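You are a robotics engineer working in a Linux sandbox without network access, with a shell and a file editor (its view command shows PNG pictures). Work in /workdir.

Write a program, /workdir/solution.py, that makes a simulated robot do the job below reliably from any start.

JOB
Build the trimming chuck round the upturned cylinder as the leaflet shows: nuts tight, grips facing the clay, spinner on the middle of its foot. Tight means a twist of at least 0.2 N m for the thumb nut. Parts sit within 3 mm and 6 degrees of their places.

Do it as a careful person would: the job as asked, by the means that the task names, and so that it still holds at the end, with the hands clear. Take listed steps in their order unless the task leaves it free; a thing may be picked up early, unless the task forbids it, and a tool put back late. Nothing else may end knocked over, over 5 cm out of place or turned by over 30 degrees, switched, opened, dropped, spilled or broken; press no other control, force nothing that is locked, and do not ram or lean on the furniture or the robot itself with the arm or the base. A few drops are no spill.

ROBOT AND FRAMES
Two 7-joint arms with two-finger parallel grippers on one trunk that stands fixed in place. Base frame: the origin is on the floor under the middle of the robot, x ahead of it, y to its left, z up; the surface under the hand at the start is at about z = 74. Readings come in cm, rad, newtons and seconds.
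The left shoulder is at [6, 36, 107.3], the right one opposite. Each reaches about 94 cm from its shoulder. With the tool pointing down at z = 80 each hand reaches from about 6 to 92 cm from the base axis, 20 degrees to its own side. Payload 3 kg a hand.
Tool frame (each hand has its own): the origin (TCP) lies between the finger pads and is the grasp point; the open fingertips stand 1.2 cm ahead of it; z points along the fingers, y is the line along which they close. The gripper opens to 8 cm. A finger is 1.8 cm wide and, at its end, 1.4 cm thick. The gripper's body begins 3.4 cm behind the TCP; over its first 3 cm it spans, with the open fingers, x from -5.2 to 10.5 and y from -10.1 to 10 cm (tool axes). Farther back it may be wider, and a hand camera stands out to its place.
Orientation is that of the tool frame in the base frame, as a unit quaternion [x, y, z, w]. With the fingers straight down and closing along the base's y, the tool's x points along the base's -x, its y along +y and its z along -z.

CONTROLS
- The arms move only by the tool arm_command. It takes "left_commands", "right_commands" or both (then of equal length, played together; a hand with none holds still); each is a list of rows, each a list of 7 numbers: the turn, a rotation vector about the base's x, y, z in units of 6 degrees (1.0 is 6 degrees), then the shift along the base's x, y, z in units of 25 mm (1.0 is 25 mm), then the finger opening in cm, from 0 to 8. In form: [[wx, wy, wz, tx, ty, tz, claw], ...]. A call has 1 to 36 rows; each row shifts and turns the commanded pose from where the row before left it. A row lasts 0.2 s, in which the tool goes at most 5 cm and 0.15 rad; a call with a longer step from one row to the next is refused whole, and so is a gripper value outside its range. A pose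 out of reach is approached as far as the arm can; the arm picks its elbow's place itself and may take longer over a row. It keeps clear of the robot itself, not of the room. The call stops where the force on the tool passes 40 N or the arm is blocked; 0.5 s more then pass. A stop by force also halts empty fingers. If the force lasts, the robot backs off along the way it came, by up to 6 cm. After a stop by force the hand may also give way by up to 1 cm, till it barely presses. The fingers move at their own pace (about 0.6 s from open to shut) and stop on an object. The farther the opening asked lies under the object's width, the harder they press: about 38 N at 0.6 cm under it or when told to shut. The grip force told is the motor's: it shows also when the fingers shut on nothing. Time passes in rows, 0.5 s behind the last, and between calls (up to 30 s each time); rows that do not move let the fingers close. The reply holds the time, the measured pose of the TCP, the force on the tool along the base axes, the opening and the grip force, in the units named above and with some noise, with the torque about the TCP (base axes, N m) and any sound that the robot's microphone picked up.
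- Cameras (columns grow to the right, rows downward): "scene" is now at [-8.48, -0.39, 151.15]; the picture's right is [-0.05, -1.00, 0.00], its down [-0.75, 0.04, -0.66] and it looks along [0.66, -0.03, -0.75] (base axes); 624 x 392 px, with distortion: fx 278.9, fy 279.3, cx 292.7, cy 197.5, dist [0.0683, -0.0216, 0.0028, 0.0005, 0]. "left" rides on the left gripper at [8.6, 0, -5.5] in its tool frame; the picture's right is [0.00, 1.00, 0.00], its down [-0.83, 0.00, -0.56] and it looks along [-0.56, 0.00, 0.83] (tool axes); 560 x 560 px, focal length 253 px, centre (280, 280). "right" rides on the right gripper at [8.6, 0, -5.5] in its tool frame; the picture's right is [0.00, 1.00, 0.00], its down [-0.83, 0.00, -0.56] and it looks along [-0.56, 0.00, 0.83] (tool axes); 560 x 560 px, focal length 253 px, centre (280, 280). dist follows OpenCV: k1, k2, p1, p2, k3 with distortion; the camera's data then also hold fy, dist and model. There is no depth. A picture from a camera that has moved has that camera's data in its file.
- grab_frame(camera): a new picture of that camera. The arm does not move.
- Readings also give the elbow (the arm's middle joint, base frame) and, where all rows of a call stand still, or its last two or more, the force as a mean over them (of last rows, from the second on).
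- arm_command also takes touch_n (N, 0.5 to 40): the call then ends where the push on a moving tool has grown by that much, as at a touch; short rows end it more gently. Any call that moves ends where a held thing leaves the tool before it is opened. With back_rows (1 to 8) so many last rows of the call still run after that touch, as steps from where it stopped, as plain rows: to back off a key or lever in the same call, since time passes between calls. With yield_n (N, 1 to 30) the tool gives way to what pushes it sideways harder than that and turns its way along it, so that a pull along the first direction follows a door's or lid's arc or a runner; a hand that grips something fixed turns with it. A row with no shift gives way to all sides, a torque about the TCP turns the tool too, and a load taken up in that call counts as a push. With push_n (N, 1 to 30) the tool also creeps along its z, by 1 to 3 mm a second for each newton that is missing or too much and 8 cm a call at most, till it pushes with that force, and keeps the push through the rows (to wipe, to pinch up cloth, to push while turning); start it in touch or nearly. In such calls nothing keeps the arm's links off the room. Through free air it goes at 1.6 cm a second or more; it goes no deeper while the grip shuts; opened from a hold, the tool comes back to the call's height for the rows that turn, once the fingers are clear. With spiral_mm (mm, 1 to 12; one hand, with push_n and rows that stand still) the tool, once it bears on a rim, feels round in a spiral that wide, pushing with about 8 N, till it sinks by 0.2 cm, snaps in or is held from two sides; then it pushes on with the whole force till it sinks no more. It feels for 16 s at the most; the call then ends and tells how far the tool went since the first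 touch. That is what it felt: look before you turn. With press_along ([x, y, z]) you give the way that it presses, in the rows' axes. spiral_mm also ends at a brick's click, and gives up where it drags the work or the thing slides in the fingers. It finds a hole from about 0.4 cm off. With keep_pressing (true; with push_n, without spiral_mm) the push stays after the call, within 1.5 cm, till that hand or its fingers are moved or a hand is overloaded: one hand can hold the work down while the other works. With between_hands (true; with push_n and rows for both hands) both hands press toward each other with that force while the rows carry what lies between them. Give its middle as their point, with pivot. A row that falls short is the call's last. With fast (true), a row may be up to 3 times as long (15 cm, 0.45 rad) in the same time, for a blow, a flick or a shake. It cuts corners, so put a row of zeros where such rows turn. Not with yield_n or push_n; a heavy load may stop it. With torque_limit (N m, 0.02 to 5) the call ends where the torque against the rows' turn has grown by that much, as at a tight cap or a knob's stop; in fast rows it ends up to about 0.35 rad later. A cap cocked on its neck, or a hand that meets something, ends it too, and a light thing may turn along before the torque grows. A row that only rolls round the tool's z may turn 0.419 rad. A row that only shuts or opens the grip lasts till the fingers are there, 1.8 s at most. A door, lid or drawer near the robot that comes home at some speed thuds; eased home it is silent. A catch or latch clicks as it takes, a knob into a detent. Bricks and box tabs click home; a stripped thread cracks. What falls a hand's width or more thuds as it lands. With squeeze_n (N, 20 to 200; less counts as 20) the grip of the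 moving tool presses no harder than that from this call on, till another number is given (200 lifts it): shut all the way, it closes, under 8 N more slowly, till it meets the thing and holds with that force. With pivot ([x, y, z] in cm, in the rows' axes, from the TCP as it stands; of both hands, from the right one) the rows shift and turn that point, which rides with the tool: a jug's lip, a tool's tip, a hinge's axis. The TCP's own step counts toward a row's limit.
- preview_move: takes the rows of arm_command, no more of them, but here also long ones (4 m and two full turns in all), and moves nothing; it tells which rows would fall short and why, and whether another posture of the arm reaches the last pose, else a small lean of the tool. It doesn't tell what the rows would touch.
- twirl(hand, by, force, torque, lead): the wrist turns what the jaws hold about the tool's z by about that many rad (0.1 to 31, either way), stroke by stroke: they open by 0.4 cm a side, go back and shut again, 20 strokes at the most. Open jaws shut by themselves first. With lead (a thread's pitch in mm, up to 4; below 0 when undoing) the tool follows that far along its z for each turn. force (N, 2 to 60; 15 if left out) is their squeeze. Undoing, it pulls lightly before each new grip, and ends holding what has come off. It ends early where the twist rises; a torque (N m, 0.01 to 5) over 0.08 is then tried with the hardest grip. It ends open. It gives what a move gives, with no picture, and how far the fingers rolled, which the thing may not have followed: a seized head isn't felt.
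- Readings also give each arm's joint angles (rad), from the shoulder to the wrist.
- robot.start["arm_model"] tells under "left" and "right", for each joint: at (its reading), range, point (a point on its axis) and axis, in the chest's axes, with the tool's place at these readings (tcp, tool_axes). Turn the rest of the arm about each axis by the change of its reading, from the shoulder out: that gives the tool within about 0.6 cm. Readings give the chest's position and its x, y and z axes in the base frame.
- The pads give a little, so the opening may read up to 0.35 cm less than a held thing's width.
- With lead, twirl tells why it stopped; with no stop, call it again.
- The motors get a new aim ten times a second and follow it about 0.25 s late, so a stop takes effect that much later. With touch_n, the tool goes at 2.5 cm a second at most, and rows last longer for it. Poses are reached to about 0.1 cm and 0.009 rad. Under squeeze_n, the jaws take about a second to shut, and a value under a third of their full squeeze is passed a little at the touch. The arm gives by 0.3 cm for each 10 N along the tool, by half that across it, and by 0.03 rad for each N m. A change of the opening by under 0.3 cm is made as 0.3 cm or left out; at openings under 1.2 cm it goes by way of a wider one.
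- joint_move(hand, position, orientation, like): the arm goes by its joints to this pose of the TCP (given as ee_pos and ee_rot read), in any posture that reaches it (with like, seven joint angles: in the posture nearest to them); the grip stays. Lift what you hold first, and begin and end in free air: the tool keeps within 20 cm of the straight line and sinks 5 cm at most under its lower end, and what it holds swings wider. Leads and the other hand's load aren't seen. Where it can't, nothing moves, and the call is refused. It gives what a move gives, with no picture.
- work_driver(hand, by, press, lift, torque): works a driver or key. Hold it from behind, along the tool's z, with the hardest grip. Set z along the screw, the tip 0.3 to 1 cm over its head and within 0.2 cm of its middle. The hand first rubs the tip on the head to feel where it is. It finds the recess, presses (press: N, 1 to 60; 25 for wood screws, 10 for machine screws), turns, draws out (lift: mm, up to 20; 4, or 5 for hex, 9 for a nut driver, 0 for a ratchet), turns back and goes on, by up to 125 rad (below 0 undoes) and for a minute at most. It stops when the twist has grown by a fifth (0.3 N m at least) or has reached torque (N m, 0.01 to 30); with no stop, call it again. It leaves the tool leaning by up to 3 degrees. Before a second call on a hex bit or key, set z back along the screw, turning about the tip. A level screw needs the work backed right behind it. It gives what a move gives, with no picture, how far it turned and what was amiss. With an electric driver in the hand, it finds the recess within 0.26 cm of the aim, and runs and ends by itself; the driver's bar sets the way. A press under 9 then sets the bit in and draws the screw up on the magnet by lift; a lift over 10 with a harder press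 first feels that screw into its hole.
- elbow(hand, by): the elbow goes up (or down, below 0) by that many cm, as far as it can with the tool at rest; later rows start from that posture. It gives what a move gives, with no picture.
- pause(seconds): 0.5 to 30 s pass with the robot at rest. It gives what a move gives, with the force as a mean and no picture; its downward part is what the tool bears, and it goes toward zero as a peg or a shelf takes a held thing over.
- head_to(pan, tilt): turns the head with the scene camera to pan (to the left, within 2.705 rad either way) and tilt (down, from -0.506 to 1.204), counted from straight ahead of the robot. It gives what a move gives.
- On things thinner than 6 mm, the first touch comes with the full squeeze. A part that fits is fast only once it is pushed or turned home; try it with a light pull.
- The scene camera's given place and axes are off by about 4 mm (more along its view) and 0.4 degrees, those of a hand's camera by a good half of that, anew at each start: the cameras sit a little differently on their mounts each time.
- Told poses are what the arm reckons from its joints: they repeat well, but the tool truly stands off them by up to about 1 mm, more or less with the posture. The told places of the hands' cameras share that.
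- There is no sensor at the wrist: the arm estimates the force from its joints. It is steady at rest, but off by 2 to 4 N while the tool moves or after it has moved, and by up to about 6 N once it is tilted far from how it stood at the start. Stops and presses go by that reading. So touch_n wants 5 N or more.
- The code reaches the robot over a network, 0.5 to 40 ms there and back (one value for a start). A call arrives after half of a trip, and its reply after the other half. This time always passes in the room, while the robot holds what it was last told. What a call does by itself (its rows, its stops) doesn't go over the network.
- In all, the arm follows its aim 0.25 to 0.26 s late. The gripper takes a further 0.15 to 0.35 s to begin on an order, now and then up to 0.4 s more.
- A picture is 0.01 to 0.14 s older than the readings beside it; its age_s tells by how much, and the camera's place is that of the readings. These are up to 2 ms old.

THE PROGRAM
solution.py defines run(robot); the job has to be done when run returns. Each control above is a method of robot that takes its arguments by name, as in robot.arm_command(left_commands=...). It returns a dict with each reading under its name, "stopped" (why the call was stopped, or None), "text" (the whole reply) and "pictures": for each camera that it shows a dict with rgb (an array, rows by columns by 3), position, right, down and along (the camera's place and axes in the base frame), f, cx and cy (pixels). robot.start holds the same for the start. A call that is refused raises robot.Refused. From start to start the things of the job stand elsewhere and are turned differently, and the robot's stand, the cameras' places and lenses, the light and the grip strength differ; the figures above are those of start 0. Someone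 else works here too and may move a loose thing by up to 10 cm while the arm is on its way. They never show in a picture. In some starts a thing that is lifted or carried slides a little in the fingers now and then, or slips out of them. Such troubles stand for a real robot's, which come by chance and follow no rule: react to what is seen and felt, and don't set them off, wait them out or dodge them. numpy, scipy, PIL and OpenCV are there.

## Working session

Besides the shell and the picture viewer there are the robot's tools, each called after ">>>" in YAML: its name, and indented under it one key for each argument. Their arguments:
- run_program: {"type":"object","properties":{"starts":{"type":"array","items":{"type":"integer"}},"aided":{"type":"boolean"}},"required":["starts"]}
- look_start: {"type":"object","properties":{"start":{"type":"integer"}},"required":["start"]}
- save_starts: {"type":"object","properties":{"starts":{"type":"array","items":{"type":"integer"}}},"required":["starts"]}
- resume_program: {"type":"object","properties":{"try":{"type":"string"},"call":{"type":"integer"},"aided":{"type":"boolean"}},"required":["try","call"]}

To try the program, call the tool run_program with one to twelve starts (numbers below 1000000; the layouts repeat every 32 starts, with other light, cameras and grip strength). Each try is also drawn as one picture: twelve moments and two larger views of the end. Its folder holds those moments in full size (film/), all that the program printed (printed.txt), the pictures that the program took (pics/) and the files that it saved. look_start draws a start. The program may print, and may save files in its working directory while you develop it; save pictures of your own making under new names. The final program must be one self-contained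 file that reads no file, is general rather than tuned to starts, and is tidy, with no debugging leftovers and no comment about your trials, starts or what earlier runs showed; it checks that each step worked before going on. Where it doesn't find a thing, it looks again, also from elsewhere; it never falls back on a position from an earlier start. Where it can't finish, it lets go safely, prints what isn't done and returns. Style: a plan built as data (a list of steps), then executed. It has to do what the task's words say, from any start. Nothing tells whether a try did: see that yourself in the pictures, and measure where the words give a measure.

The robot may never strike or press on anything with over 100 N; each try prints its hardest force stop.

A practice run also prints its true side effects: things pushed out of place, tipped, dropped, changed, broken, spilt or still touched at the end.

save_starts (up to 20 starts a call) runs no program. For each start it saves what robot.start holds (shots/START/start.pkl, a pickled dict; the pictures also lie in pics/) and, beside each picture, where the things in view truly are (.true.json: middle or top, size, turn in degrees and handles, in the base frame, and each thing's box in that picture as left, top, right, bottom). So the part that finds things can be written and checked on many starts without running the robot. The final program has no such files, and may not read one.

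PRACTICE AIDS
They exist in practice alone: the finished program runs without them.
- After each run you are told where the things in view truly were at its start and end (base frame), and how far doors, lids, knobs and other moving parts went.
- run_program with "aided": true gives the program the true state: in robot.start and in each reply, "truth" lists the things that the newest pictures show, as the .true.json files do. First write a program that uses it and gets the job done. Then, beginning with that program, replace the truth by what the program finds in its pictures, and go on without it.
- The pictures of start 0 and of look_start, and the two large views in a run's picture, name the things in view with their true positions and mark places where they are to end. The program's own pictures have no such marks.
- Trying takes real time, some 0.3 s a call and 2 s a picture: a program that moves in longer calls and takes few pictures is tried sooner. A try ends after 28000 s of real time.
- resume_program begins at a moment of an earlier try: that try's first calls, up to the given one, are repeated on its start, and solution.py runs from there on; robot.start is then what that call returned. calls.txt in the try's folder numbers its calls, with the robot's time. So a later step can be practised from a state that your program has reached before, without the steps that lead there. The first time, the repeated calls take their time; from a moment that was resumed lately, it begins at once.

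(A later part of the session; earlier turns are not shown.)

```bash
cd /workdir && wc -l src/*.py && cat build.sh && cat src/10_geometry.py src/20_things.py
```

```text
  204 src/10_geometry.py
  115 src/20_things.py
  276 src/30_vision.py
  257 src/40_world.py
  123 src/50_arm.py
  239 src/60_planner.py
   22 src/70_plan.py
  393 src/80_job.py
   45 src/90_dev.py
 1674 total
#!/bin/bash
# ./build.sh [limit]  -> development build
cd /workdir; for f in src/[0-9]*.py; do cat $f; echo; done > solution.py
[ -n "$1" ] && echo "PLAN = $1" >> solution.py
python3 -m py_compile solution.py && wc -l solution.py
"""Build the trimming chuck round the upturned cylinder, in the order of the leaflet.

The hand cameras find every part by fitting its shape to the edges in their pictures.  Each
step of PLAN then takes a part (by way of the table if it has to be turned over or handed to
the other arm), measures how it sits in the fingers, sets it in by touch and looks whether it
is home.  Lengths are in cm and angles in degrees; poses are 4 x 4 matrices.
"""
import contextlib
import copy
import functools
import itertools
from collections import namedtuple

import cv2
import numpy as np
from scipy.ndimage import minimum_filter, uniform_filter
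from scipy.spatial import ConvexHull
from scipy.spatial.transform import Rotation

# ------------------------------------------------------------------------------- geometry

X, Y, Z = np.eye(3)


def turn(axis, degrees):
    return spin(np.multiply.outer(degrees, axis))


def rotvec(R):
    return Rotation.from_matrix(R).as_rotvec(degrees=True)


def spin(vector):
    return Rotation.from_rotvec(vector, degrees=True).as_matrix()


def pose(R=np.eye(3), p=(0, 0, 0)):
    T = np.zeros(np.broadcast_shapes(np.shape(R)[:-2], np.shape(p)[:-1]) + (4, 4))
    T[..., :3, :3], T[..., :3, 3], T[..., 3, 3] = R, p, 1
    return T


def inverse(T):
    return np.linalg.inv(T)


def shifted(T, by):
    return pose(T[..., :3, :3], T[..., :3, 3] + by)


def apart(A, B):
    """Distance and angle between poses."""
    cosine = ((A[..., :3, :3] * B[..., :3, :3]).sum((-1, -2)) - 1) / 2
    return norm(A[..., :3, 3] - B[..., :3, 3]), np.degrees(np.arccos(np.clip(cosine, -1, 1)))


def close(A, B, distance, degrees):
    gap, twist = apart(A, B)
    return (gap < distance) & (twist < degrees)


def apply(T, points):
    return np.asarray(points) @ T[:3, :3].T + T[:3, 3]


def norm(v):
    return np.linalg.norm(v, axis=-1)


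def unit(v):
    return v / np.maximum(norm(v), 1e-9)[..., None]


def dot(a, b):
    return (a * b).sum(-1)


def angle(a, b):
    return np.degrees(np.arccos(np.clip(dot(unit(a), unit(b)), -1, 1)))


def bearing(v):
    return np.degrees(np.arctan2(v[1], v[0]))


def wrap(degrees, period=360):
    return (degrees + period / 2) % period - period / 2


def align(a, b):
    """The least rotation that takes direction a to direction b."""
    return turn(unit(np.cross(a, b)), angle(a, b))


def lattice(*axes):
    return np.stack(np.meshgrid(*axes, indexing='ij'), -1).reshape(-1, len(axes)).astype(float)


def span(half, step):
    return np.arange(-round(half / step), round(half / step) + 1) * step


def circle(radius, z, sides=36, x=0.0, phase=0.0):
    a = np.radians(phase) + np.arange(sides) * 2 * np.pi / sides
    return np.c_[x + radius * np.cos(a), radius * np.sin(a), np.full(sides, z)]


def square(side, z, x=0.0):
    return circle(side / np.sqrt(2), z, 4, x, 45)


class Solid:
    """The convex hull of some points.  berth is the least and the wished distance of a hand from it."""

    def __init__(self, *points, berth=(0.08, 0.6)):
        points, self.berth = np.vstack(points), berth
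        hull = ConvexHull(points)
        self.corners = points[hull.vertices]
        self.planes = np.unique(hull.equations.round(5), axis=0)
        self.centre = (self.corners.min(0) + self.corners.max(0)) / 2
        self.radius = norm(self.corners - self.centre).max()
        normals = hull.equations[:, :3]
        self.edges = [(*points[np.intersect1d(hull.simplices[i], hull.simplices[j])], normals[i], normals[j])
                      for i, near in enumerate(hull.neighbors) for j in near
                      if j > i and normals[i] @ normals[j] < 0.99999]
        self.facets = list(zip(points[hull.simplices], normals))

    def at(self, T):
        """A copy in pose T, good for distances and sight lines."""
        other = copy.copy(self)
        normals = self.planes[:, :3] @ T[:3, :3].T
        other.planes = np.c_[normals, self.planes[:, 3] - normals @ T[:3, 3]]
        other.corners, other.centre = apply(T, self.corners), apply(T, self.centre)
        return other

    def distance(self, points):
        return np.transpose(points @ self.planes[:, :3].T + self.planes[:, 3]).copy().max(0)

    def hides(self, eye, points, grown=0.0):
        """Which sight lines from the eye to the points pass through this solid."""
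        gap = self.planes[:, :3] @ eye + self.planes[:, 3] - grown
        rate = self.planes[:, :3] @ (points - eye).T + 1e-12
        t = -gap[:, None] / rate
        return np.where(rate < 0, t, 0).max(0, initial=0) < np.where(rate > 0, t, 1).min(0, initial=1)

    def surface(self, step):
        """Points about a step apart all over the solid, with their normals."""
        rows = []
        for (a, b, c), normal in self.facets:
            n = int(1.5 * max(norm(b - a), norm(c - a), norm(c - b)) / step) + 1
            uv = lattice(range(n + 1), range(n + 1)) / n
            points = a + uv[uv.sum(1) < 1.001] @ [b - a, c - a]
            rows.append(np.c_[points, np.tile(normal, (len(points), 1))])
        rows = np.vstack([np.c_[self.corners, unit(self.corners - self.centre)]] + rows)
        return rows[np.unique((rows[:, :3] / step).round(), axis=0, return_index=True)[1]]


def box(xs, ys, zs, **options):
    return Solid(lattice(xs, ys, zs), **options)


def prism(radius, low, high, sides=36, x=0.0, phase=0.0):
    return Solid(circle(radius, low, sides, x, phase), circle(radius, high, sides, x, phase))


SMOOTH, CREASE, HOLE, PATCH, LINE = range(5)


class Shape:
    """What a thing looks like: convex solids, a colour, and marks on its level faces.

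    A mark is (outline, sort, side): a dark HOLE, a PATCH of another colour or a thin dark LINE,
    on a face that looks up (side 1) or down (side -1).
    """

    def __init__(self, solids, colour=None, marks=(), step=0.25, marks_only=False):
        self.solids, self.colour = solids, colour
        self.corners = np.vstack([s.corners for s in solids])
        self.radius = norm(self.corners).max()
        lines = [(a, b, n, m, n + m, SMOOTH if n @ m > 0.9 else CREASE)
                 for s in solids for a, b, n, m in s.edges if not marks_only]
        for outline, sort, side in marks:
            lines += [(a, b, side * Z, side * Z, (a + b) / 2 - outline.mean(0), sort)
                      for a, b in zip(outline, np.roll(outline, 1, 0))]
        rows = []
        for a, b, n, m, out, sort in lines:
            count = max(1, round(norm(b - a) / step))
            rows += [np.r_[a + (b - a) * (k + 0.5) / count, unit(b - a), n, m, unit(out), norm(b - a) / count, sort]
                     for k in range(count)]
        rows = np.array(rows)
        rows = rows[self.distance(rows[:, :3] + 0.03 * rows[:, 12:15] + 0.01 * rows[:, 6:9]) > 0]
        self.rim, self.vectors = rows[:, :3], rows[:, 3:15].reshape(-1, 4, 3)
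        self.length, self.sort = rows[:, 15], rows[:, 16].astype(int)
        skin = np.vstack([s.surface(1.6 * step) for s in solids])
        skin = skin[self.distance(skin[:, :3] + 0.03 * skin[:, 3:]) > 0]
        self.skin, self.normals = skin[:, :3], skin[:, 3:]

    def distance(self, points):
        return np.min([s.distance(points) for s in self.solids], 0)

    def at(self, T):
        return [s.at(T) for s in self.solids]


# ------------------------------------------------------------- the things and the gripper

TABLE = 74.0
BOARD_HEIGHT = 0.9
PLATE_HEIGHT, PLATE_RADIUS = 2.19, 11.5
STUD_RADIUS, STUD_HEIGHT = 9.4, 3.0
WAYS = (0, 120, -120)
TABLE_TOP = box((-100, 300), (-300, 300), (0, TABLE))

# The plate's origin is the middle of its top, and its x runs through a stud and through a
# corner of the forty-sided rings that are engraved on it.
DISC = prism(PLATE_RADIUS, -PLATE_HEIGHT, 0, 48)
WAY = [prism(0.3, 0, STUD_HEIGHT, 20, STUD_RADIUS)] + [box((4.5, 10.7), (y - 0.25, y + 0.25), (0, 0.38))
                                                      for y in (1.63, -1.63)]
PLATE = Shape([DISC] + [Solid(s.corners @ turn(Z, a).T) for a in WAYS for s in WAY], step=0.5)
RINGS = Shape([DISC], None, [(circle(r, 0, 40), LINE, 1) for r in np.arange(4.49, 11, 1.5)], 0.35, marks_only=True)
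BOARD = Shape([box((-13.5, 13.5), (-10.5, 10.5), (-BOARD_HEIGHT, 0))], 'wood', step=1.0)
RACK = box((8.5, 11.5), (-8.6, 8.6), (0, 1.8))
PEGS = [box((-9.9, -9.1), (y - 0.4, y + 0.4), (0, 0.9)) for y in (-6.5, 0, 6.5)]
ROD_SLOTS = [pose(p=(10, y, 3)) for y in (-6.5, 0, 6.5)]
LEAFLET = Shape([Solid(lattice((-9.7, 9.7), (-20, 20), [0]), lattice([0], (-20, 20), [26.6]), berth=(0.7, 2))],
                step=1.5)

SLIDER = Shape([box((-3.35, 3.35), (-1.275, 1.275), (-0.9, 0.9))], 'blue',
               [(circle(0.45, 0.9, 12, 2.0), HOLE, 1), (square(1.44, 0.9, -1.98), HOLE, 1),
                (circle(0.43, -0.9, 12, 2.0), HOLE, -1), (square(1.28, -0.9, -2.0), HOLE, -1)])
NUT = Shape([prism(1.287, -0.38, 0.74, 10), prism(0.85, -0.74, -0.38, 24)], 'yellow',
            [(circle(0.34, 0.74, 12), HOLE, 1), (circle(0.34, -0.74, 12), HOLE, -1)], step=0.2)
CUSHION = Shape([prism(2.865, -0.45, 0.45)], 'black')
ROD = Shape([box((-0.6, 0.6), (-0.6, 0.6), (-3, 3))], step=0.2)
CYLINDER = Shape([Solid(circle(2.69, -4.22), circle(2.69, 3.74), circle(2.5, 4.22))], 'clay',
                 [(circle(2.25, -4.22, 30), HOLE, -1)], step=0.4)
GRIP = Shape([box((-0.46, 1.9), (-1.18, 1.18), (-0.98, 0.98)),
              Solid(lattice((-0.46, -1.34), (-0.9, 0.9), (-0.97, 0.97)), lattice([-1.9], (-0.9, 0.9), (-0.47, 0.47)))],
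             'red', [(square(1.3, -0.98, 0.72), HOLE, -1)], step=0.2)
SPINNER = Shape([prism(1.87, -0.67, 0.52), prism(0.91, 0.52, 0.7, 24)], 'yellow')

DOWN = np.diag([-1.0, 1.0, -1.0])
CAMERA_MOUNT = pose(turn(Y, -34.23) @ turn(Z, 90), (8.57, 0, -5.46))
FINGER = [box((-0.9, 0.9), (0, 1.4), (-0.9, 1.2)),
          Solid(lattice((-0.9, 0.9), (0.7, 1.6), [-0.6]), lattice((-1.1, 1.1), (1.2, 2.8), [-3.4]))]
PALM = Solid(lattice((-1.9, 1.9), (-10.1, 10.1), [-3.4]), lattice((-3.2, 3.2), (-10.3, 10.3), [-10]))
BODY = [prism(4.5, -22, -10, 12), PALM, box((-5.2, -3), (-1.7, 1.7), (-8.2, -4.6)),
        Solid(apply(CAMERA_MOUNT, lattice((-1.2, 1.2), (-1.2, 1.2), (-2.6, -0.2)))),
        Solid(lattice([3], (-0.6, 0.6), (-9, -10.2)), lattice([9], (-0.6, 0.6), (-6.4, -7.6)))]


def finger_solids(width):
    return [s.at(pose(R) @ pose(p=width / 2 * Y)) for s in FINGER for R in (np.eye(3), turn(Z, 180))]


# A way to take a part: the line along which the fingers close, the part's width there, the
# points to close on, how far below them the fingertips may go, and whether the hold is good
# enough to mount the part with it.
Jaw = namedtuple('Jaw', 'axis width centres depths exact')


class Kind:
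    """A kind of part.

    turns are its symmetries, rests the ways it can lie, and a match over clear counts as seeing
    it.  It is squeezed with squeeze newtons, slides travel cm into its place under at most push newtons, and is let go gap cm
    above its seat.  Set down within settle degrees of a rest, it comes to lie in that rest.
    """

    def __init__(self, name, count, shape, jaws, sides=1, flips=False, rests=(), clear=0.35,
                 squeeze=40, travel=0.0, push=6, gap=0.0, settle=20):
        self.name, self.count, self.shape, self.jaws, self.clear = name, count, shape, jaws, clear
        self.squeeze, self.travel, self.push, self.gap, self.settle = squeeze, travel, push, gap, settle
        self.turns = np.array([pose(turn(Z, 360 * k / sides) @ turn(X, over))
                               for over in (0, 180)[:1 + flips] for k in range(sides)])
        self.rests = [np.eye(3)] + [turn(axis, degrees) for axis, degrees in rests]
        self.ups = np.array([self.turns[:, :3, :3] @ rest[2] for rest in self.rests])
        self.orientations = [[] for _ in self.rests]
        for (rest, kept), yaw in itertools.product(zip(self.rests, self.orientations), range(0, 360, 12)):
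            T = pose(turn(Z, yaw) @ rest)
            if all(apart(self.twin(T, pose(R)), pose(R))[1] > 7 for R in kept):
                kept.append(T[:3, :3])

    def height(self, R):
        """How high the middle is when the part lies on a level surface, turned by R."""
        return -(self.shape.corners @ R[2]).min()

    def twin(self, T, like):
        """Of the poses that look the same as T, the one that is nearest to another."""
        twins = T @ self.turns
        return twins[apart(twins, like)[1].argmin()]

    def lying(self, T):
        """The number of the rest that a pose is nearest to, and the way that is up in that rest."""
        ups = self.ups @ T[:3, :3].T
        rest, twin = np.unravel_index(ups[..., 2].argmax(), ups.shape[:2])
        return rest, ups[rest, twin]


SIDE, OTHER_SIDE, OVER, BACK = (X, 90), (X, -90), (X, 180), (Y, 90)
KINDS = {kind.name: kind for kind in [
    Kind('slider', 3, SLIDER, rests=[SIDE, OTHER_SIDE, OVER], travel=3.0, jaws=[
        Jaw(Y, 2.6, [(0, 0, 0), (-1.2, 0, 0), (1.2, 0, 0), (-2.4, 0, 0), (2.4, 0, 0)], (0.3, 0), True),
        Jaw(X, 6.8, [(0, 0, 0)], (0.5, 0.1), False), Jaw(Z, 1.8, [(0, 0, 0), (-2, 0, 0), (2, 0, 0)], (0.2,), False)]),
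    Kind('nut', 3, NUT, clear=0.4, sides=10, rests=[SIDE, OVER], travel=0.65, settle=25, jaws=[
        Jaw(Y, 2.5, [(0, 0, 0.18)], (0.6, 0.35, 0.1), True), Jaw(Z, 1.5, [(0, 0, 0)], (0.6, 0.1), False)]),
    Kind('cushion', 1, CUSHION, clear=0.15, sides=24, flips=True, rests=[SIDE], squeeze=20, travel=0.35, gap=0.3, jaws=[
        Jaw(Y, 5.76, [(0, 0, 0), (0.5, 0, 0), (-0.5, 0, 0)], (0.22, 0.05), True)]),
    Kind('rod', 3, ROD, clear=0.1, sides=4, flips=True, rests=[SIDE], travel=1.8, settle=4, jaws=[
        Jaw(Y, 1.2, [(0, 0, 2.0)], (1.2, 0.3), True)]),
    Kind('cylinder', 1, CYLINDER, clear=0.2, sides=24, rests=[SIDE, OVER], squeeze=20, settle=4, jaws=[
        Jaw(Y, 5.4, [(0, 0, 2.6), (0, 0, 1.0)], (1.2,), True), Jaw(Y, 5.4, [(0, 0, -2.6)], (1.2,), False)]),
    Kind('grip', 3, GRIP, rests=[SIDE, OTHER_SIDE, BACK, OVER], travel=1.4, push=24, jaws=[
        Jaw(Y, 2.4, [(0.7, 0, 0), (1.1, 0, 0)], (0.55, 0.3, 0.05), True),
        Jaw(X, 3.8, [(0, 0, 0)], (0.6, 0.2), False), Jaw(Z, 2.0, [(0.7, 0, 0)], (0.6, 0.1), False)]),
    Kind('spinner', 1, SPINNER, sides=24, rests=[SIDE, OVER], settle=12, jaws=[
        Jaw(Y, 3.74, [(0, 0, -0.07)], (0.33, 0.1), True)]),
]}
```

```bash
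cd /workdir && cat src/30_vision.py src/40_world.py
```

```text
# --------------------------------------------------------------------------------- vision

def ramp(value, low, high):
    return np.clip((value - low) / (high - low), 0, 1)


# Colour classes from a = log(red / green), b = log(blue / green) and log brightness, all
# counted from the grey of the table.
COLOURS = {
    'blue': lambda a, b, light: ramp(b - a, 0.25, 0.55),
    'red': lambda a, b, light: ramp(a + 0.2 * np.minimum(b + 0.3, 0), 0.35, 0.6),
    'yellow': lambda a, b, light: ramp(-b - 1.5 * a, 0.1, 0.25) * ramp(-b, 0.05, 0.2),
    'wood': lambda a, b, light: ramp(-b, 0.14, 0.22) * ramp(-b, 0.6, 0.45) * ramp(a, 0.5, 0.35),
    'clay': lambda a, b, light: ramp(a - b, 0.07, 0.13) * ramp(a - b, 0.46, 0.36),
    'black': lambda a, b, light: ramp(light, -0.25, -0.5) * ramp(b - 0.25 * np.minimum(light + 0.7, 0), -0.02, 0.04)
    * ramp(np.abs(b - a), 0.35, 0.22),
    'purple': lambda a, b, light: ramp(np.minimum(a, b), 0.15, 0.3),
    None: lambda a, b, light: 0 * a,
}


class Camera:
    """What is learnt about a hand camera: its colour cast and how it truly sits on its mount."""

    def __init__(self):
        self.mount = np.eye(4)
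        self.casts = []


class View:
    """One picture of a hand camera, with the pose of the tool that took it."""

    def __init__(self, picture, camera, width):
        axes = np.c_[picture['right'], picture['down'], picture['along']]
        self.told = pose(Rotation.from_matrix(axes).as_matrix(), picture['position'])
        self.tool = self.told @ inverse(CAMERA_MOUNT)
        self.camera = camera
        self.f, self.middle = picture['f'], np.array([picture['cx'], picture['cy']]) - 0.5
        self.rgb = cv2.GaussianBlur(picture['rgb'].astype(np.float32), (0, 0), 0.6)
        self.hand = [s.at(self.tool) for s in finger_solids(width) + [PALM]]
        self.maps = {}
        camera.casts.append(np.median(self.chroma()[:330:4, ::4, :2], (0, 1)))

    @property
    def frame(self):
        return self.told @ self.camera.mount

    @property
    def eye(self):
        return self.frame[:3, 3]

    def chroma(self):
        log = np.log(cv2.GaussianBlur(self.rgb, (0, 0), 0.5) + 4)
        light = log[..., 1] - np.median(log[:330:4, ::4, 1])
        return np.dstack([log[..., 0] - log[..., 1], log[..., 2] - log[..., 1], light])

    def colour(self, name):
        if name not in self.maps:
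            a, b, light = np.moveaxis(self.chroma(), 2, 0)
            cast = np.median(self.camera.casts[:6], 0)
            self.maps[name] = COLOURS[name](a - cast[0], b - cast[1], light).astype(np.float32)
        return self.maps[name]

    def edges(self, spread):
        """Edge strength in eight directions, spread over so many pixels."""
        if spread not in self.maps:
            log = np.log(cv2.GaussianBlur(self.rgb, (0, 0), 0.7) + 20)
            gx, gy = (cv2.Sobel(log, cv2.CV_32F, *order, scale=1 / 8) for order in ((1, 0), (0, 1)))
            xx, xy, yy = (gx * gx).mean(2), (gx * gy).mean(2), (gy * gy).mean(2)
            size, way = np.sqrt(xx + yy), np.arctan2(2 * xy, xx - yy)
            strength = size ** 2 / (size ** 2 + 0.025 ** 2)
            disc = cv2.getStructuringElement(cv2.MORPH_ELLIPSE, (2 * spread + 1,) * 2)
            self.maps[spread] = np.array([
                cv2.dilate((255 * strength * ramp(np.cos(way - k * np.pi / 4), 0.5, 0.9)).astype(np.uint8), disc)
                for k in range(8)])
        return self.maps[spread]

    def project(self, points):
        local = apply(inverse(self.frame), points)
        depth = np.maximum(local[..., 2], 0.01)
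        return local[..., :2] / depth[..., None] * self.f + self.middle, depth

    def inside(self, pixels):
        return ((pixels > 4) & (pixels < 2 * self.middle - 4)).all(-1)

    def sees(self, points, screens=()):
        """Which points lie in the picture with neither the hand nor a screen before them."""
        seen, eye = self.inside(self.project(points)[0]), self.eye
        rays = unit(points - eye)
        solids = self.hand + list(screens)
        offsets = np.array([solid.centre for solid in solids]) - eye
        radii = np.array([solid.radius for solid in solids])
        square_tangents = (offsets ** 2).sum(1) - radii ** 2
        grazed = offsets @ rays.T > np.where(square_tangents > 0, np.sqrt(np.abs(square_tangents)), -1e9)[:, None]
        for k in np.flatnonzero(grazed.any(1)):
            some = seen & grazed[k]
            seen[some] = ~solids[k].hides(eye, points[some] - 0.12 * rays[some], 0.03)
        return seen

    def sample(self, image, pixels):
        pixels = np.clip(pixels, -9, 2000).astype(np.float32)
        return cv2.remap(image, pixels, None, cv2.INTER_LINEAR, borderMode=cv2.BORDER_REPLICATE)


Trace = namedtuple('Trace', 'points pixels normal pull sort outline weight')


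def trace(shape, T, view, screens=()):
    """The edge points that a shape in pose T shows in a view.

    normal points across the edge in the picture; pull is the shift along it per cm of motion.
    """
    eye, points = view.eye, apply(T, shape.rim)
    along, one, two, out = np.moveaxis(shape.vectors @ T[:3, :3].T, 1, 0)
    ray = unit(eye - points)
    facing = np.sort([(one * ray).sum(1), (two * ray).sum(1)], 0)
    outline = (facing[0] <= 0) & (facing[1] > 0) & (shape.sort <= CREASE)
    keep = outline | (shape.sort == CREASE) & (facing[0] > 0.1) | (shape.sort > CREASE) & (facing[0] > 0.25)
    plane = np.cross(ray, along)
    visible_length = shape.length * norm(plane)
    plane = unit(plane) * np.sign((plane * out).sum(1))[:, None]
    keep[keep] = view.sees(points[keep], screens) if keep.any() else False
    if len(shape.solids) > 1:
        for solid in shape.at(T):
            keep[keep] = ~solid.hides(eye, points[keep] + 0.03 * (ray + plane)[keep], -0.01)
            some = keep & outline
            outline[some] = ~solid.hides(eye, points[some] + 0.1 * plane[some] - 30 * ray[some], -0.01)
    pixels, depth = view.project(points[keep])
    across = (plane[keep] @ view.frame[:3, :3])[:, :2]
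    pull = plane[keep] * (view.f / depth / np.maximum(norm(across), 0.1))[:, None]
    weight = np.minimum(visible_length[keep] * view.f / depth / 5, 1)
    return Trace(points[keep], pixels, unit(across), pull, shape.sort[keep], outline[keep], weight)


def measure(shape, view, edge, reach):
    """Offset in pixels of the likeliest edge within reach of each traced point, and how clear it is."""
    steps = span(reach + 2, 0.5)
    across = edge.pixels[:, None] + steps[:, None] * edge.normal[:, None]
    along = edge.normal[:, None, ::-1] * [1, -1]
    strip = sum(view.sample(view.rgb, across + k * along) for k in (-1.2, 0, 1.2)) / 3
    strip /= strip.mean((1, 2), keepdims=True) + 20
    slope = strip[:, 5:-3] - strip[:, 3:-5]
    size = np.sqrt((slope ** 2).mean(2))
    grey = strip.mean(2)
    line = edge.sort == LINE
    size[line] = np.maximum((grey[:, :-8] + grey[:, 8:]) / 2 - grey[:, 4:-4], 0)[line]
    trust = np.ones_like(size)
    hole = edge.sort == HOLE
    trust[hole] = np.where(slope.mean(2) > 0, 1, 0.25)[hole]
    if shape.colour:
        tint = view.sample(view.colour(shape.colour), across)
        inner, outer = tint[:, :-8], tint[:, 8:]
        trust[edge.outline] = (0.3 + 0.4 * inner + 0.3 * np.maximum(inner - outer, 0))[edge.outline]
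    steps = steps[4:-4]
    peak = np.zeros(size.shape, bool)
    peak[:, 1:-1] = (size[:, 1:-1] >= size[:, :-2]) & (size[:, 1:-1] > size[:, 2:])
    merit = peak * trust * size / (size + 0.06) * np.exp(-(steps / reach) ** 2)
    rows, best = np.arange(len(size)), merit.argmax(1).clip(1, len(steps) - 2)
    before, top, after = (size[rows, best + k] for k in (-1, 0, 1))
    offset = steps[best] + 0.25 * np.clip((before - after) / (before - 2 * top + after - 1e-9), -1, 1)
    return offset, peak[rows, best] * trust[rows, best] * top ** 2 / (top ** 2 + 0.02 ** 2)


def sightings(shape, T, views, screens, slack):
    """Per view: the traced edges, their measured offsets and their weights in a fit."""
    for view in views:
        edge = trace(shape, T, view, screens)
        if len(edge.points) > 5:
            reach = np.clip(slack * np.median(norm(edge.pull)), 2, 14)
            offset, clear = measure(shape, view, edge, reach)
            yield view, edge, offset, edge.weight * clear, reach


FREE = (1, 1, 1, 15, 15, 15)
LEVEL = (1, 1, 0.02, 0.2, 0.2, 15)


def fit(shape, T, views, screens=(), sigma=FREE, axes=np.eye(3), slack=0.5):
    """Refine a pose.  sigma says how far it may be off along and about the given axes."""
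    start, change = T, np.zeros(7)
    prior = np.diag(1 / np.r_[sigma, 0.25] ** 2)
    for share in (1, 1, 0.7, 0.5, 0.3, 0.15, 0, 0):
        rows = []
        for _, edge, offset, weight, reach in sightings(shape, T, views, screens, share * slack):
            lever = np.cross(edge.points - T[:3, 3], edge.pull) * np.radians(1)
            rows.append(np.c_[edge.pull @ axes, lever @ axes, edge.outline, offset - change[6] * edge.outline,
                              weight, np.full(len(offset), reach)])
        if not rows:
            break
        J, offset, weight, reach = np.split(np.vstack(rows), [7, 8, 9], 1)
        step = np.zeros(7)
        for tolerance in (0.6, 0.4, 0.25):
            robust = weight / (1 + ((offset - J @ step[:, None]) / (tolerance * reach)) ** 2) ** 2 / (0.4 * reach) ** 2
            step = np.linalg.solve(J.T @ (robust * J) + prior, (J.T @ (robust * offset))[:, 0] - prior @ change)
        change += step
        T = pose(spin(axes @ change[3:6]) @ start[:3, :3], start[:3, 3] + axes @ change[:3])
    return T


def match(shape, T, views, screens=()):
    """How well the pictures bear out a pose: about 1 if they do, 0 or less if not; None if unseen."""
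    gain = outline = tint = tinted = 0.0
    for view, edge, offset, weight, _ in sightings(shape, T, views, screens, 0):
        doubt = np.where(edge.outline | (edge.sort > CREASE), 0.35, 0.15)
        gain += (weight * np.exp(-(offset / 1.1) ** 2) - doubt * edge.weight).sum()
        outline += edge.weight[edge.outline | (edge.sort == LINE)].sum()
        skin = apply(T, shape.skin)
        skin = skin[((shape.normals @ T[:3, :3].T) * unit(view.eye - skin)).sum(1) > 0.2]
        skin = skin[view.sees(skin, screens)]
        if len(skin):
            tint += view.sample(view.colour(shape.colour), view.project(skin)[0][:, None]).mean() * weight.sum()
            tinted += weight.sum()
    if outline < 4:
        return None
    lacking = max(0, 0.7 - tint / (tinted + 1e-6)) if shape.colour else 0
    return gain / outline - lacking


def sweep(shape, R, centres, views, screens=(), slack=0.2):
    """A quick, rough match for one orientation at many places near each other."""
    middle = centres.mean(0)
    total, count = np.zeros(len(centres)), 1e-6
    for view in views:
        edge = trace(shape, pose(R, middle), view, screens)
        if len(edge.points) < 6:
            continue
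        some = np.random.default_rng(0).permutation(len(edge.points))[:90]
        edge = Trace(*(field[some] for field in edge))
        spread = int(np.clip(round(slack * np.median(norm(edge.pull))), 1, 4))
        pixels = view.project(centres[:, None] - middle + edge.points)[0]
        column, row = np.moveaxis(pixels.round().astype(int).clip(0, len(view.rgb) - 1), 2, 0)
        way = np.round(np.arctan2(edge.normal[:, 1], edge.normal[:, 0]) / (np.pi / 8)).astype(int) % 8
        value = view.edges(spread)[way, row, column] / 255
        if shape.colour:
            inner, outer = (view.sample(view.colour(shape.colour), pixels + side * (spread + 1) * edge.normal)
                            for side in (-1, 1))
            value += edge.outline * (inner - 0.7 * outer)
        total += (value - 0.3) @ edge.weight
        count += edge.weight[edge.outline].sum()
    return total / count


def colour_map(colour, points, views, screens=()):
    """How much each point is of a colour, over all views that show it; nearer views count more."""
    total, count = np.zeros(len(points)), np.full(len(points), 1e-9)
    for view in views:
        pixels, depth = view.project(points)
        column, row = pixels.round().astype(int).clip(0, len(view.rgb) - 1).T
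        weight = view.sees(points, screens) / norm(points - view.eye) ** 4
        total += weight * view.colour(colour)[row, column]
        count += weight
    return total / count


def calibrate(camera, plate, views):
    """Find how a camera sits on its mount, from views of the plate's rings.  Returns the plate's pose."""
    change = np.zeros(10)
    prior = np.diag(1 / np.array([0.3, 0.3, 0.3, 0.3, 0.3, 0.3, 1, 1, 0.06, 1]) ** 2)
    camera.mount, start = np.eye(4), plate
    for slack in (0.5, 0.5, 0.4, 0.3, 0.2, 0.1, 0, 0):
        rows = []
        for view, edge, offset, weight, reach in sightings(RINGS, plate, views, PLATE.at(plate)[1:], slack):
            R = view.frame[:3, :3]
            lever = np.cross(edge.points - view.eye, edge.pull) * np.radians(1)
            yaw = np.cross(edge.points - plate[:3, 3], edge.pull) @ Z * np.radians(1)
            rows.append(np.c_[-edge.pull @ R, -lever @ R, edge.pull, yaw, offset, weight, np.full(len(offset), reach)])
        J, offset, weight, reach = np.split(np.vstack(rows), [10, 11, 12], 1)
        step = np.zeros(10)
        for tolerance in (0.8, 0.4, 0.25):
            robust = weight / (1 + ((offset - J @ step[:, None]) / (tolerance * reach)) ** 2) ** 2 / (0.6 * reach) ** 2
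            step = np.linalg.solve(J.T @ (robust * J) + prior, (J.T @ (robust * offset))[:, 0] - prior @ change)
        change += step
        camera.mount, plate = pose(spin(change[3:6]), change[:3]), shifted(start, change[6:9]) @ pose(turn(Z, change[9]))
    return plate


# ---------------------------------------------------------------------- what is on the table

class Trouble(Exception):
    """Something did not go as planned."""


class Moved(Trouble):
    """The plate has to be found again."""


class Hopeless(Exception):
    """The job cannot be finished."""


class Part:
    """A part: loose at pose T, or mounted, with its seat given in the plate's frame."""

    def __init__(self, kind, T):
        self.kind, self.T, self.seat = kind, T, None

    def solids(self):
        return self.kind.shape.at(self.T)

    @property
    def middle(self):
        return self.T[:3, 3]


def peaks(values, points, spacing, least):
    """The points of highest value, some way apart, best first."""
    values = values.copy()
    while values.max() > least:
        best = points[values.argmax()]
        yield best
        values[norm(points - best) < spacing] = least


def table_points(step, height):
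    """A grid over the table, and the shape of a picture of it."""
    xs, ys = np.arange(31, 102, step), np.arange(-84, 84, step)
    return lattice(xs, ys, [height]), (len(xs), len(ys))


def views_of(point, views, screens=(), count=3):
    """The nearest views that show a point."""
    around = point + circle(1.0, 0.5, 6)
    showing = [view for view in views if view.sees(around, screens).mean() > 0.6]
    return sorted(showing, key=lambda view: norm(view.eye - point))[:count]


def best_fit(shape, starts, views, screens, sigma, slack, keep):
    """Sweep each (orientation, centres) start, refine the best few and return (match, pose)."""
    swept = []
    for R, centres in starts:
        scores = sweep(shape, R, centres, views, screens, slack / 2)
        swept.append((scores.max(), pose(R, centres[scores.argmax()])))
    fitted = [fit(shape, T, views, screens, sigma, slack=slack) for _, T in sorted(swept, key=first, reverse=True)[:keep]]
    return max(((match(shape, T, views, screens) or -1, T) for T in fitted), key=first)


def first(pair):
    return pair[0]


class World:
    """The plate, the parts and whatever the hands must keep clear of."""

    def __init__(self):
        self.plate, self.plate_solids, self.parts = None, [], []
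        self.boards, self.furniture, self.walls, self.cloth = [], [], [], []
        self.slots = []

    def set_plate(self, T):
        self.plate, self.plate_solids = T, PLATE.at(T)
        for part in self.parts:
            if part.seat is not None:
                part.T = T @ part.seat

    def screens(self, *without):
        """What may stand in a camera's way."""
        return self.plate_solids + self.clutter(*without)

    def clutter(self, *without):
        return self.furniture + [solid for part in self.parts if part not in without for solid in part.solids()]

    def loose(self, kind=None):
        return [part for part in self.parts if part.seat is None and kind in (None, part.kind)]

    def obstacles(self, *without):
        return self.screens(*without) + self.boards + self.walls + self.cloth + [TABLE_TOP]

    def ground(self, points):
        """The height of the surface under each point."""
        heights = np.full(len(points), TABLE)
        for solid in self.boards + self.plate_solids[:1]:
            over = solid.distance(points * [1, 1, 0] + solid.centre[2] * Z) < 0
            heights[over] = solid.corners[:, 2].max()
        return heights

    def find_fixtures(self, views):
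        """Find the two boards, the plate between them, the leaflet, the walls and the cloth."""
        points, shape = table_points(1.0, TABLE + BOARD_HEIGHT)
        wood = cv2.blur(colour_map('wood', points, views).reshape(shape), (21, 27)).ravel()
        boards = []
        for middle in itertools.islice(peaks(wood, points, 30, 0.35), 2):
            starts = [(turn(Z, yaw), middle + lattice(span(4, 0.5), span(4, 0.5), [0])) for yaw in range(-44, 45, 4)]
            boards.append(best_fit(BOARD, starts, views_of(middle, views, count=4), (), LEVEL, 1.0, 3)[1])
        if len(boards) < 2:
            raise Trouble('the boards were not found')
        left = max(boards, key=lambda T: T[1, 3])
        self.boards = [solid for T in boards for solid in BOARD.at(T)]
        self.furniture = [solid.at(left) for solid in [RACK] + PEGS]
        self.slots = [left @ slot for slot in ROD_SLOTS]
        middle = (boards[0][:3, 3] + boards[1][:3, 3]) / 2
        self.find_plate(middle, views)

        middle = self.plate[:3, 3] * [1, 1, 0] + [25, 0, TABLE]
        starts = [(turn(Z, yaw), middle + lattice(span(10, 0.5), span(10, 0.5), [0])) for yaw in range(-12, 13, 3)]
        leaflet = best_fit(LEAFLET, starts, views_of(middle - 10 * X, views, count=6), (), LEVEL, 1.0, 3)[1]
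        self.furniture += LEAFLET.at(leaflet)
        self.walls = [box((leaflet[0, 3] + 9, 300), (-300, 300), (0, 300), berth=(1, 3))]

        points, shape = table_points(1.0, TABLE)
        purple = (colour_map('purple', points, views).reshape(shape) > 0.5).sum(0) > 8
        if purple.any():
            self.walls.append(box((-100, 300), (-300, points[:shape[1], 1][purple].max()), (0, 300), berth=(1, 4)))
        self.find_cloth(views)

    def find_plate(self, near, views):
        """Look for the plate around a point: by its rim, then by its studs and rails."""
        middle = near * [1, 1, 0] + (TABLE + PLATE_HEIGHT) * Z
        views = views_of(middle, views, self.furniture, 4)
        for reach, step, yaws in ((12, 0.5, [0]), (1, 0.25, range(-60, 60, 3))):
            starts = [(turn(Z, yaw), middle + lattice(span(reach, step), span(reach, step), [0])) for yaw in yaws]
            good, T = best_fit(PLATE, starts, views, self.furniture, LEVEL, 2 * step, 4)
            middle = T[:3, 3]
        if good < 0.1:
            raise Trouble('the plate was not found')
        if self.plate is not None:
            T = min((T @ pose(turn(Z, way)) for way in WAYS), key=lambda twin: apart(twin, self.plate)[1])
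        self.set_plate(T)

    def refit_plate(self, views, screens):
        """Measure the plate anew in close views, by its rings."""
        level = pose(turn(Z, bearing(self.plate[:, 0])), [*self.plate[:2, 3], TABLE + PLATE_HEIGHT])
        found = []
        for start in (level, fit(PLATE, level, views, screens, LEVEL, slack=0.8)):
            before = screens + PLATE.at(start)[1:]
            T = fit(RINGS, start, views, before, (0.3, 0.3, 0.1, 0.2, 0.2, 2), slack=0.2)
            found.append(((match(RINGS, T, views, before) or -1) + (match(PLATE, T, views, screens) or 0), T))
        good, T = max(found, key=first)
        note('plate', round(good, 2), *np.round(apart(T, self.plate), 2))
        if good < 0.2:
            raise Moved('the plate is not where it was')
        self.set_plate(T)

    def find_cloth(self, views):
        """Wrap the space that all views show as a large yellow heap."""
        points, shape = table_points(1.0, TABLE + 1)
        yellow = colour_map('yellow', points, views, self.furniture).reshape(shape)
        for middle in peaks(cv2.blur(yellow, (11, 11)).ravel(), points, 25, 0.45):
            space = middle + lattice(span(18, 1), span(18, 1), range(6))
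            heap = colour_map('yellow', space, views).reshape(37, 37, 6)
            heap = minimum_filter(uniform_filter(heap, (3, 3, 1)), (2, 2, 1)) > 0.6
            if heap.sum() > 30:
                inside = space[heap.ravel()]
                self.cloth.append(Solid(inside - Z, inside * [1, 1, 0] + (TABLE - 1) * Z, berth=(-1.2, 1)))

    def locate(self, kind, near, views, screens, reach=1.5):
        """The likeliest pose of a part of some kind near a point, as (match, pose)."""
        views = views_of(near, views, screens)
        if not views:
            return -1, pose(p=near)
        screens = [solid for solid in screens if any(
            solid.hides(view.eye, near[None], kind.shape.radius + reach)[0] for view in views)]
        grid = near * [1, 1, 0] + lattice(span(reach, 0.25), span(reach, 0.25), [0])
        around = circle(kind.shape.radius, 0, 24)
        heights = self.ground(near + around)
        stances = [(np.eye(3), grid + self.ground(grid)[:, None] * Z)]
        if np.ptp(heights) > 0:
            edge = unit(np.cross((heights - heights.mean()) @ around, Z))
            stances += [(turn(edge, tilt), grid + heights.min() * Z) for tilt in (12, 24)]
        found = []
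        for rest, orientations in enumerate(kind.orientations):
            starts = [(tilt @ R, feet + kind.height(tilt @ R) * Z)
                      for tilt, feet in stances[:1 if rest else None] for R in orientations]
            found.append(self.rested(kind, best_fit(kind.shape, starts, views, screens, FREE, 0.5, 3)[1], views, screens))
        return max(found, key=lambda pair: pair[0] - 0.04 * kind.lying(pair[1])[0])

    def rested(self, kind, T, views, screens):
        """Refine a pose: level on its surface, unless the pictures clearly show it otherwise."""
        T = fit(kind.shape, T, views, screens)
        under = self.ground(apply(T, kind.shape.corners))
        R = align(kind.lying(T)[1], Z) @ T[:3, :3]
        level = fit(kind.shape, pose(R, [*T[:2, 3], under.max() + kind.height(R)]), views, screens, LEVEL)
        good, tilted = (match(kind.shape, guess, views, screens) or -1 for guess in (level, T))
        tilted -= 0.05 if np.ptp(under) > 0 else 0.2
        good, T = (good, level) if good > tilted else (tilted, T)
        sunk = max([(solid.distance(apply(T, kind.shape.skin)) < -0.1).mean() for solid in screens] + [0])
        return good - (sunk > 0.45), T

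    def follow(self, part, views):
        """Measure a loose part anew in close views.  Returns whether it is still there."""
        kind, screens = part.kind, self.screens(part)
        slot = next((slot for slot in self.slots if kind.shape is ROD and close(slot, part.T, 0.6, 180)), None)
        if slot is not None:
            T = fit(ROD, slot, views, screens, (0.03, 0.03, 0.02, 0.2, 0.2, 1), slack=0.2)
            good = match(ROD, T, views, screens) or -1
        else:
            good, T = max(self.rested(kind, part.T, views, screens), self.locate(kind, part.middle, views, screens), key=first)
        note('follow', kind.name, round(good, 2), *np.round(apart(kind.twin(T, part.T), part.T), 2), T=T)
        if good > kind.clear:
            part.T = kind.twin(T, part.T)
        return good > kind.clear

    def spots(self, kind, views, screens):
        """Where a part of some kind may be: by its colour, or by its outline if it has none."""
        points, shape = table_points(0.5 if kind.shape.colour else 5, 0)
        points[:, 2] = self.ground(points) + kind.height(np.eye(3))
        if kind.shape.colour:
            tint = colour_map(kind.shape.colour, points, views, screens).reshape(shape)
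            size = 2 * int(1.2 * kind.shape.radius) + 1
            values = (cv2.blur(tint, (size, size)) - cv2.blur(tint, (3 * size + 2,) * 2)).ravel()
        else:
            values = np.zeros(len(points))
            for k, middle in enumerate(points):
                near = views_of(middle, views, screens, 2)
                tile = middle * [1, 1, 0] + lattice(span(2.5, 0.25), span(2.5, 0.25), [0])
                tile[:, 2] = self.ground(tile)
                for R in itertools.chain(*kind.orientations) if near else ():
                    scores = sweep(kind.shape, R, tile + kind.height(R) * Z, near, screens)
                    if scores.max() > values[k]:
                        values[k], points[k] = scores.max(), tile[scores.argmax()] + kind.height(R) * Z
        for solid in self.walls + self.cloth:
            values[solid.distance(points) < 0.8] = 0
        return peaks(values, points, 2.2, 0.12)

    def search(self, kind, views):
        """Look in the views for the parts of a kind that are missing.  Returns how many still are."""
        missing = kind.count - sum(part.kind is kind for part in self.parts)
        screens, found = self.screens(), []
        spots = (spot for spot in self.spots(kind, views, screens) if not self.taken(spot, 0.4))
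        for spot in itertools.islice(spots, 3 * missing + 3 if missing else 0):
            if any(good > kind.clear and kind.shape.distance(apply(inverse(T), spot)) < 0.5 for good, T in found):
                continue
            found.append(self.locate(kind, spot, views, screens))
            if sum(good > kind.clear + 0.15 for good, _ in found) == missing:
                break
        for good, T in sorted(found, key=first, reverse=True):
            if missing and good > kind.clear and not self.taken(T[:3, 3], 0.4):
                self.parts.append(Part(kind, T))
                missing -= 1
        return missing

    def taken(self, point, margin):
        return any(part.kind.shape.distance(apply(inverse(part.T), point)) < margin for part in self.parts)
```

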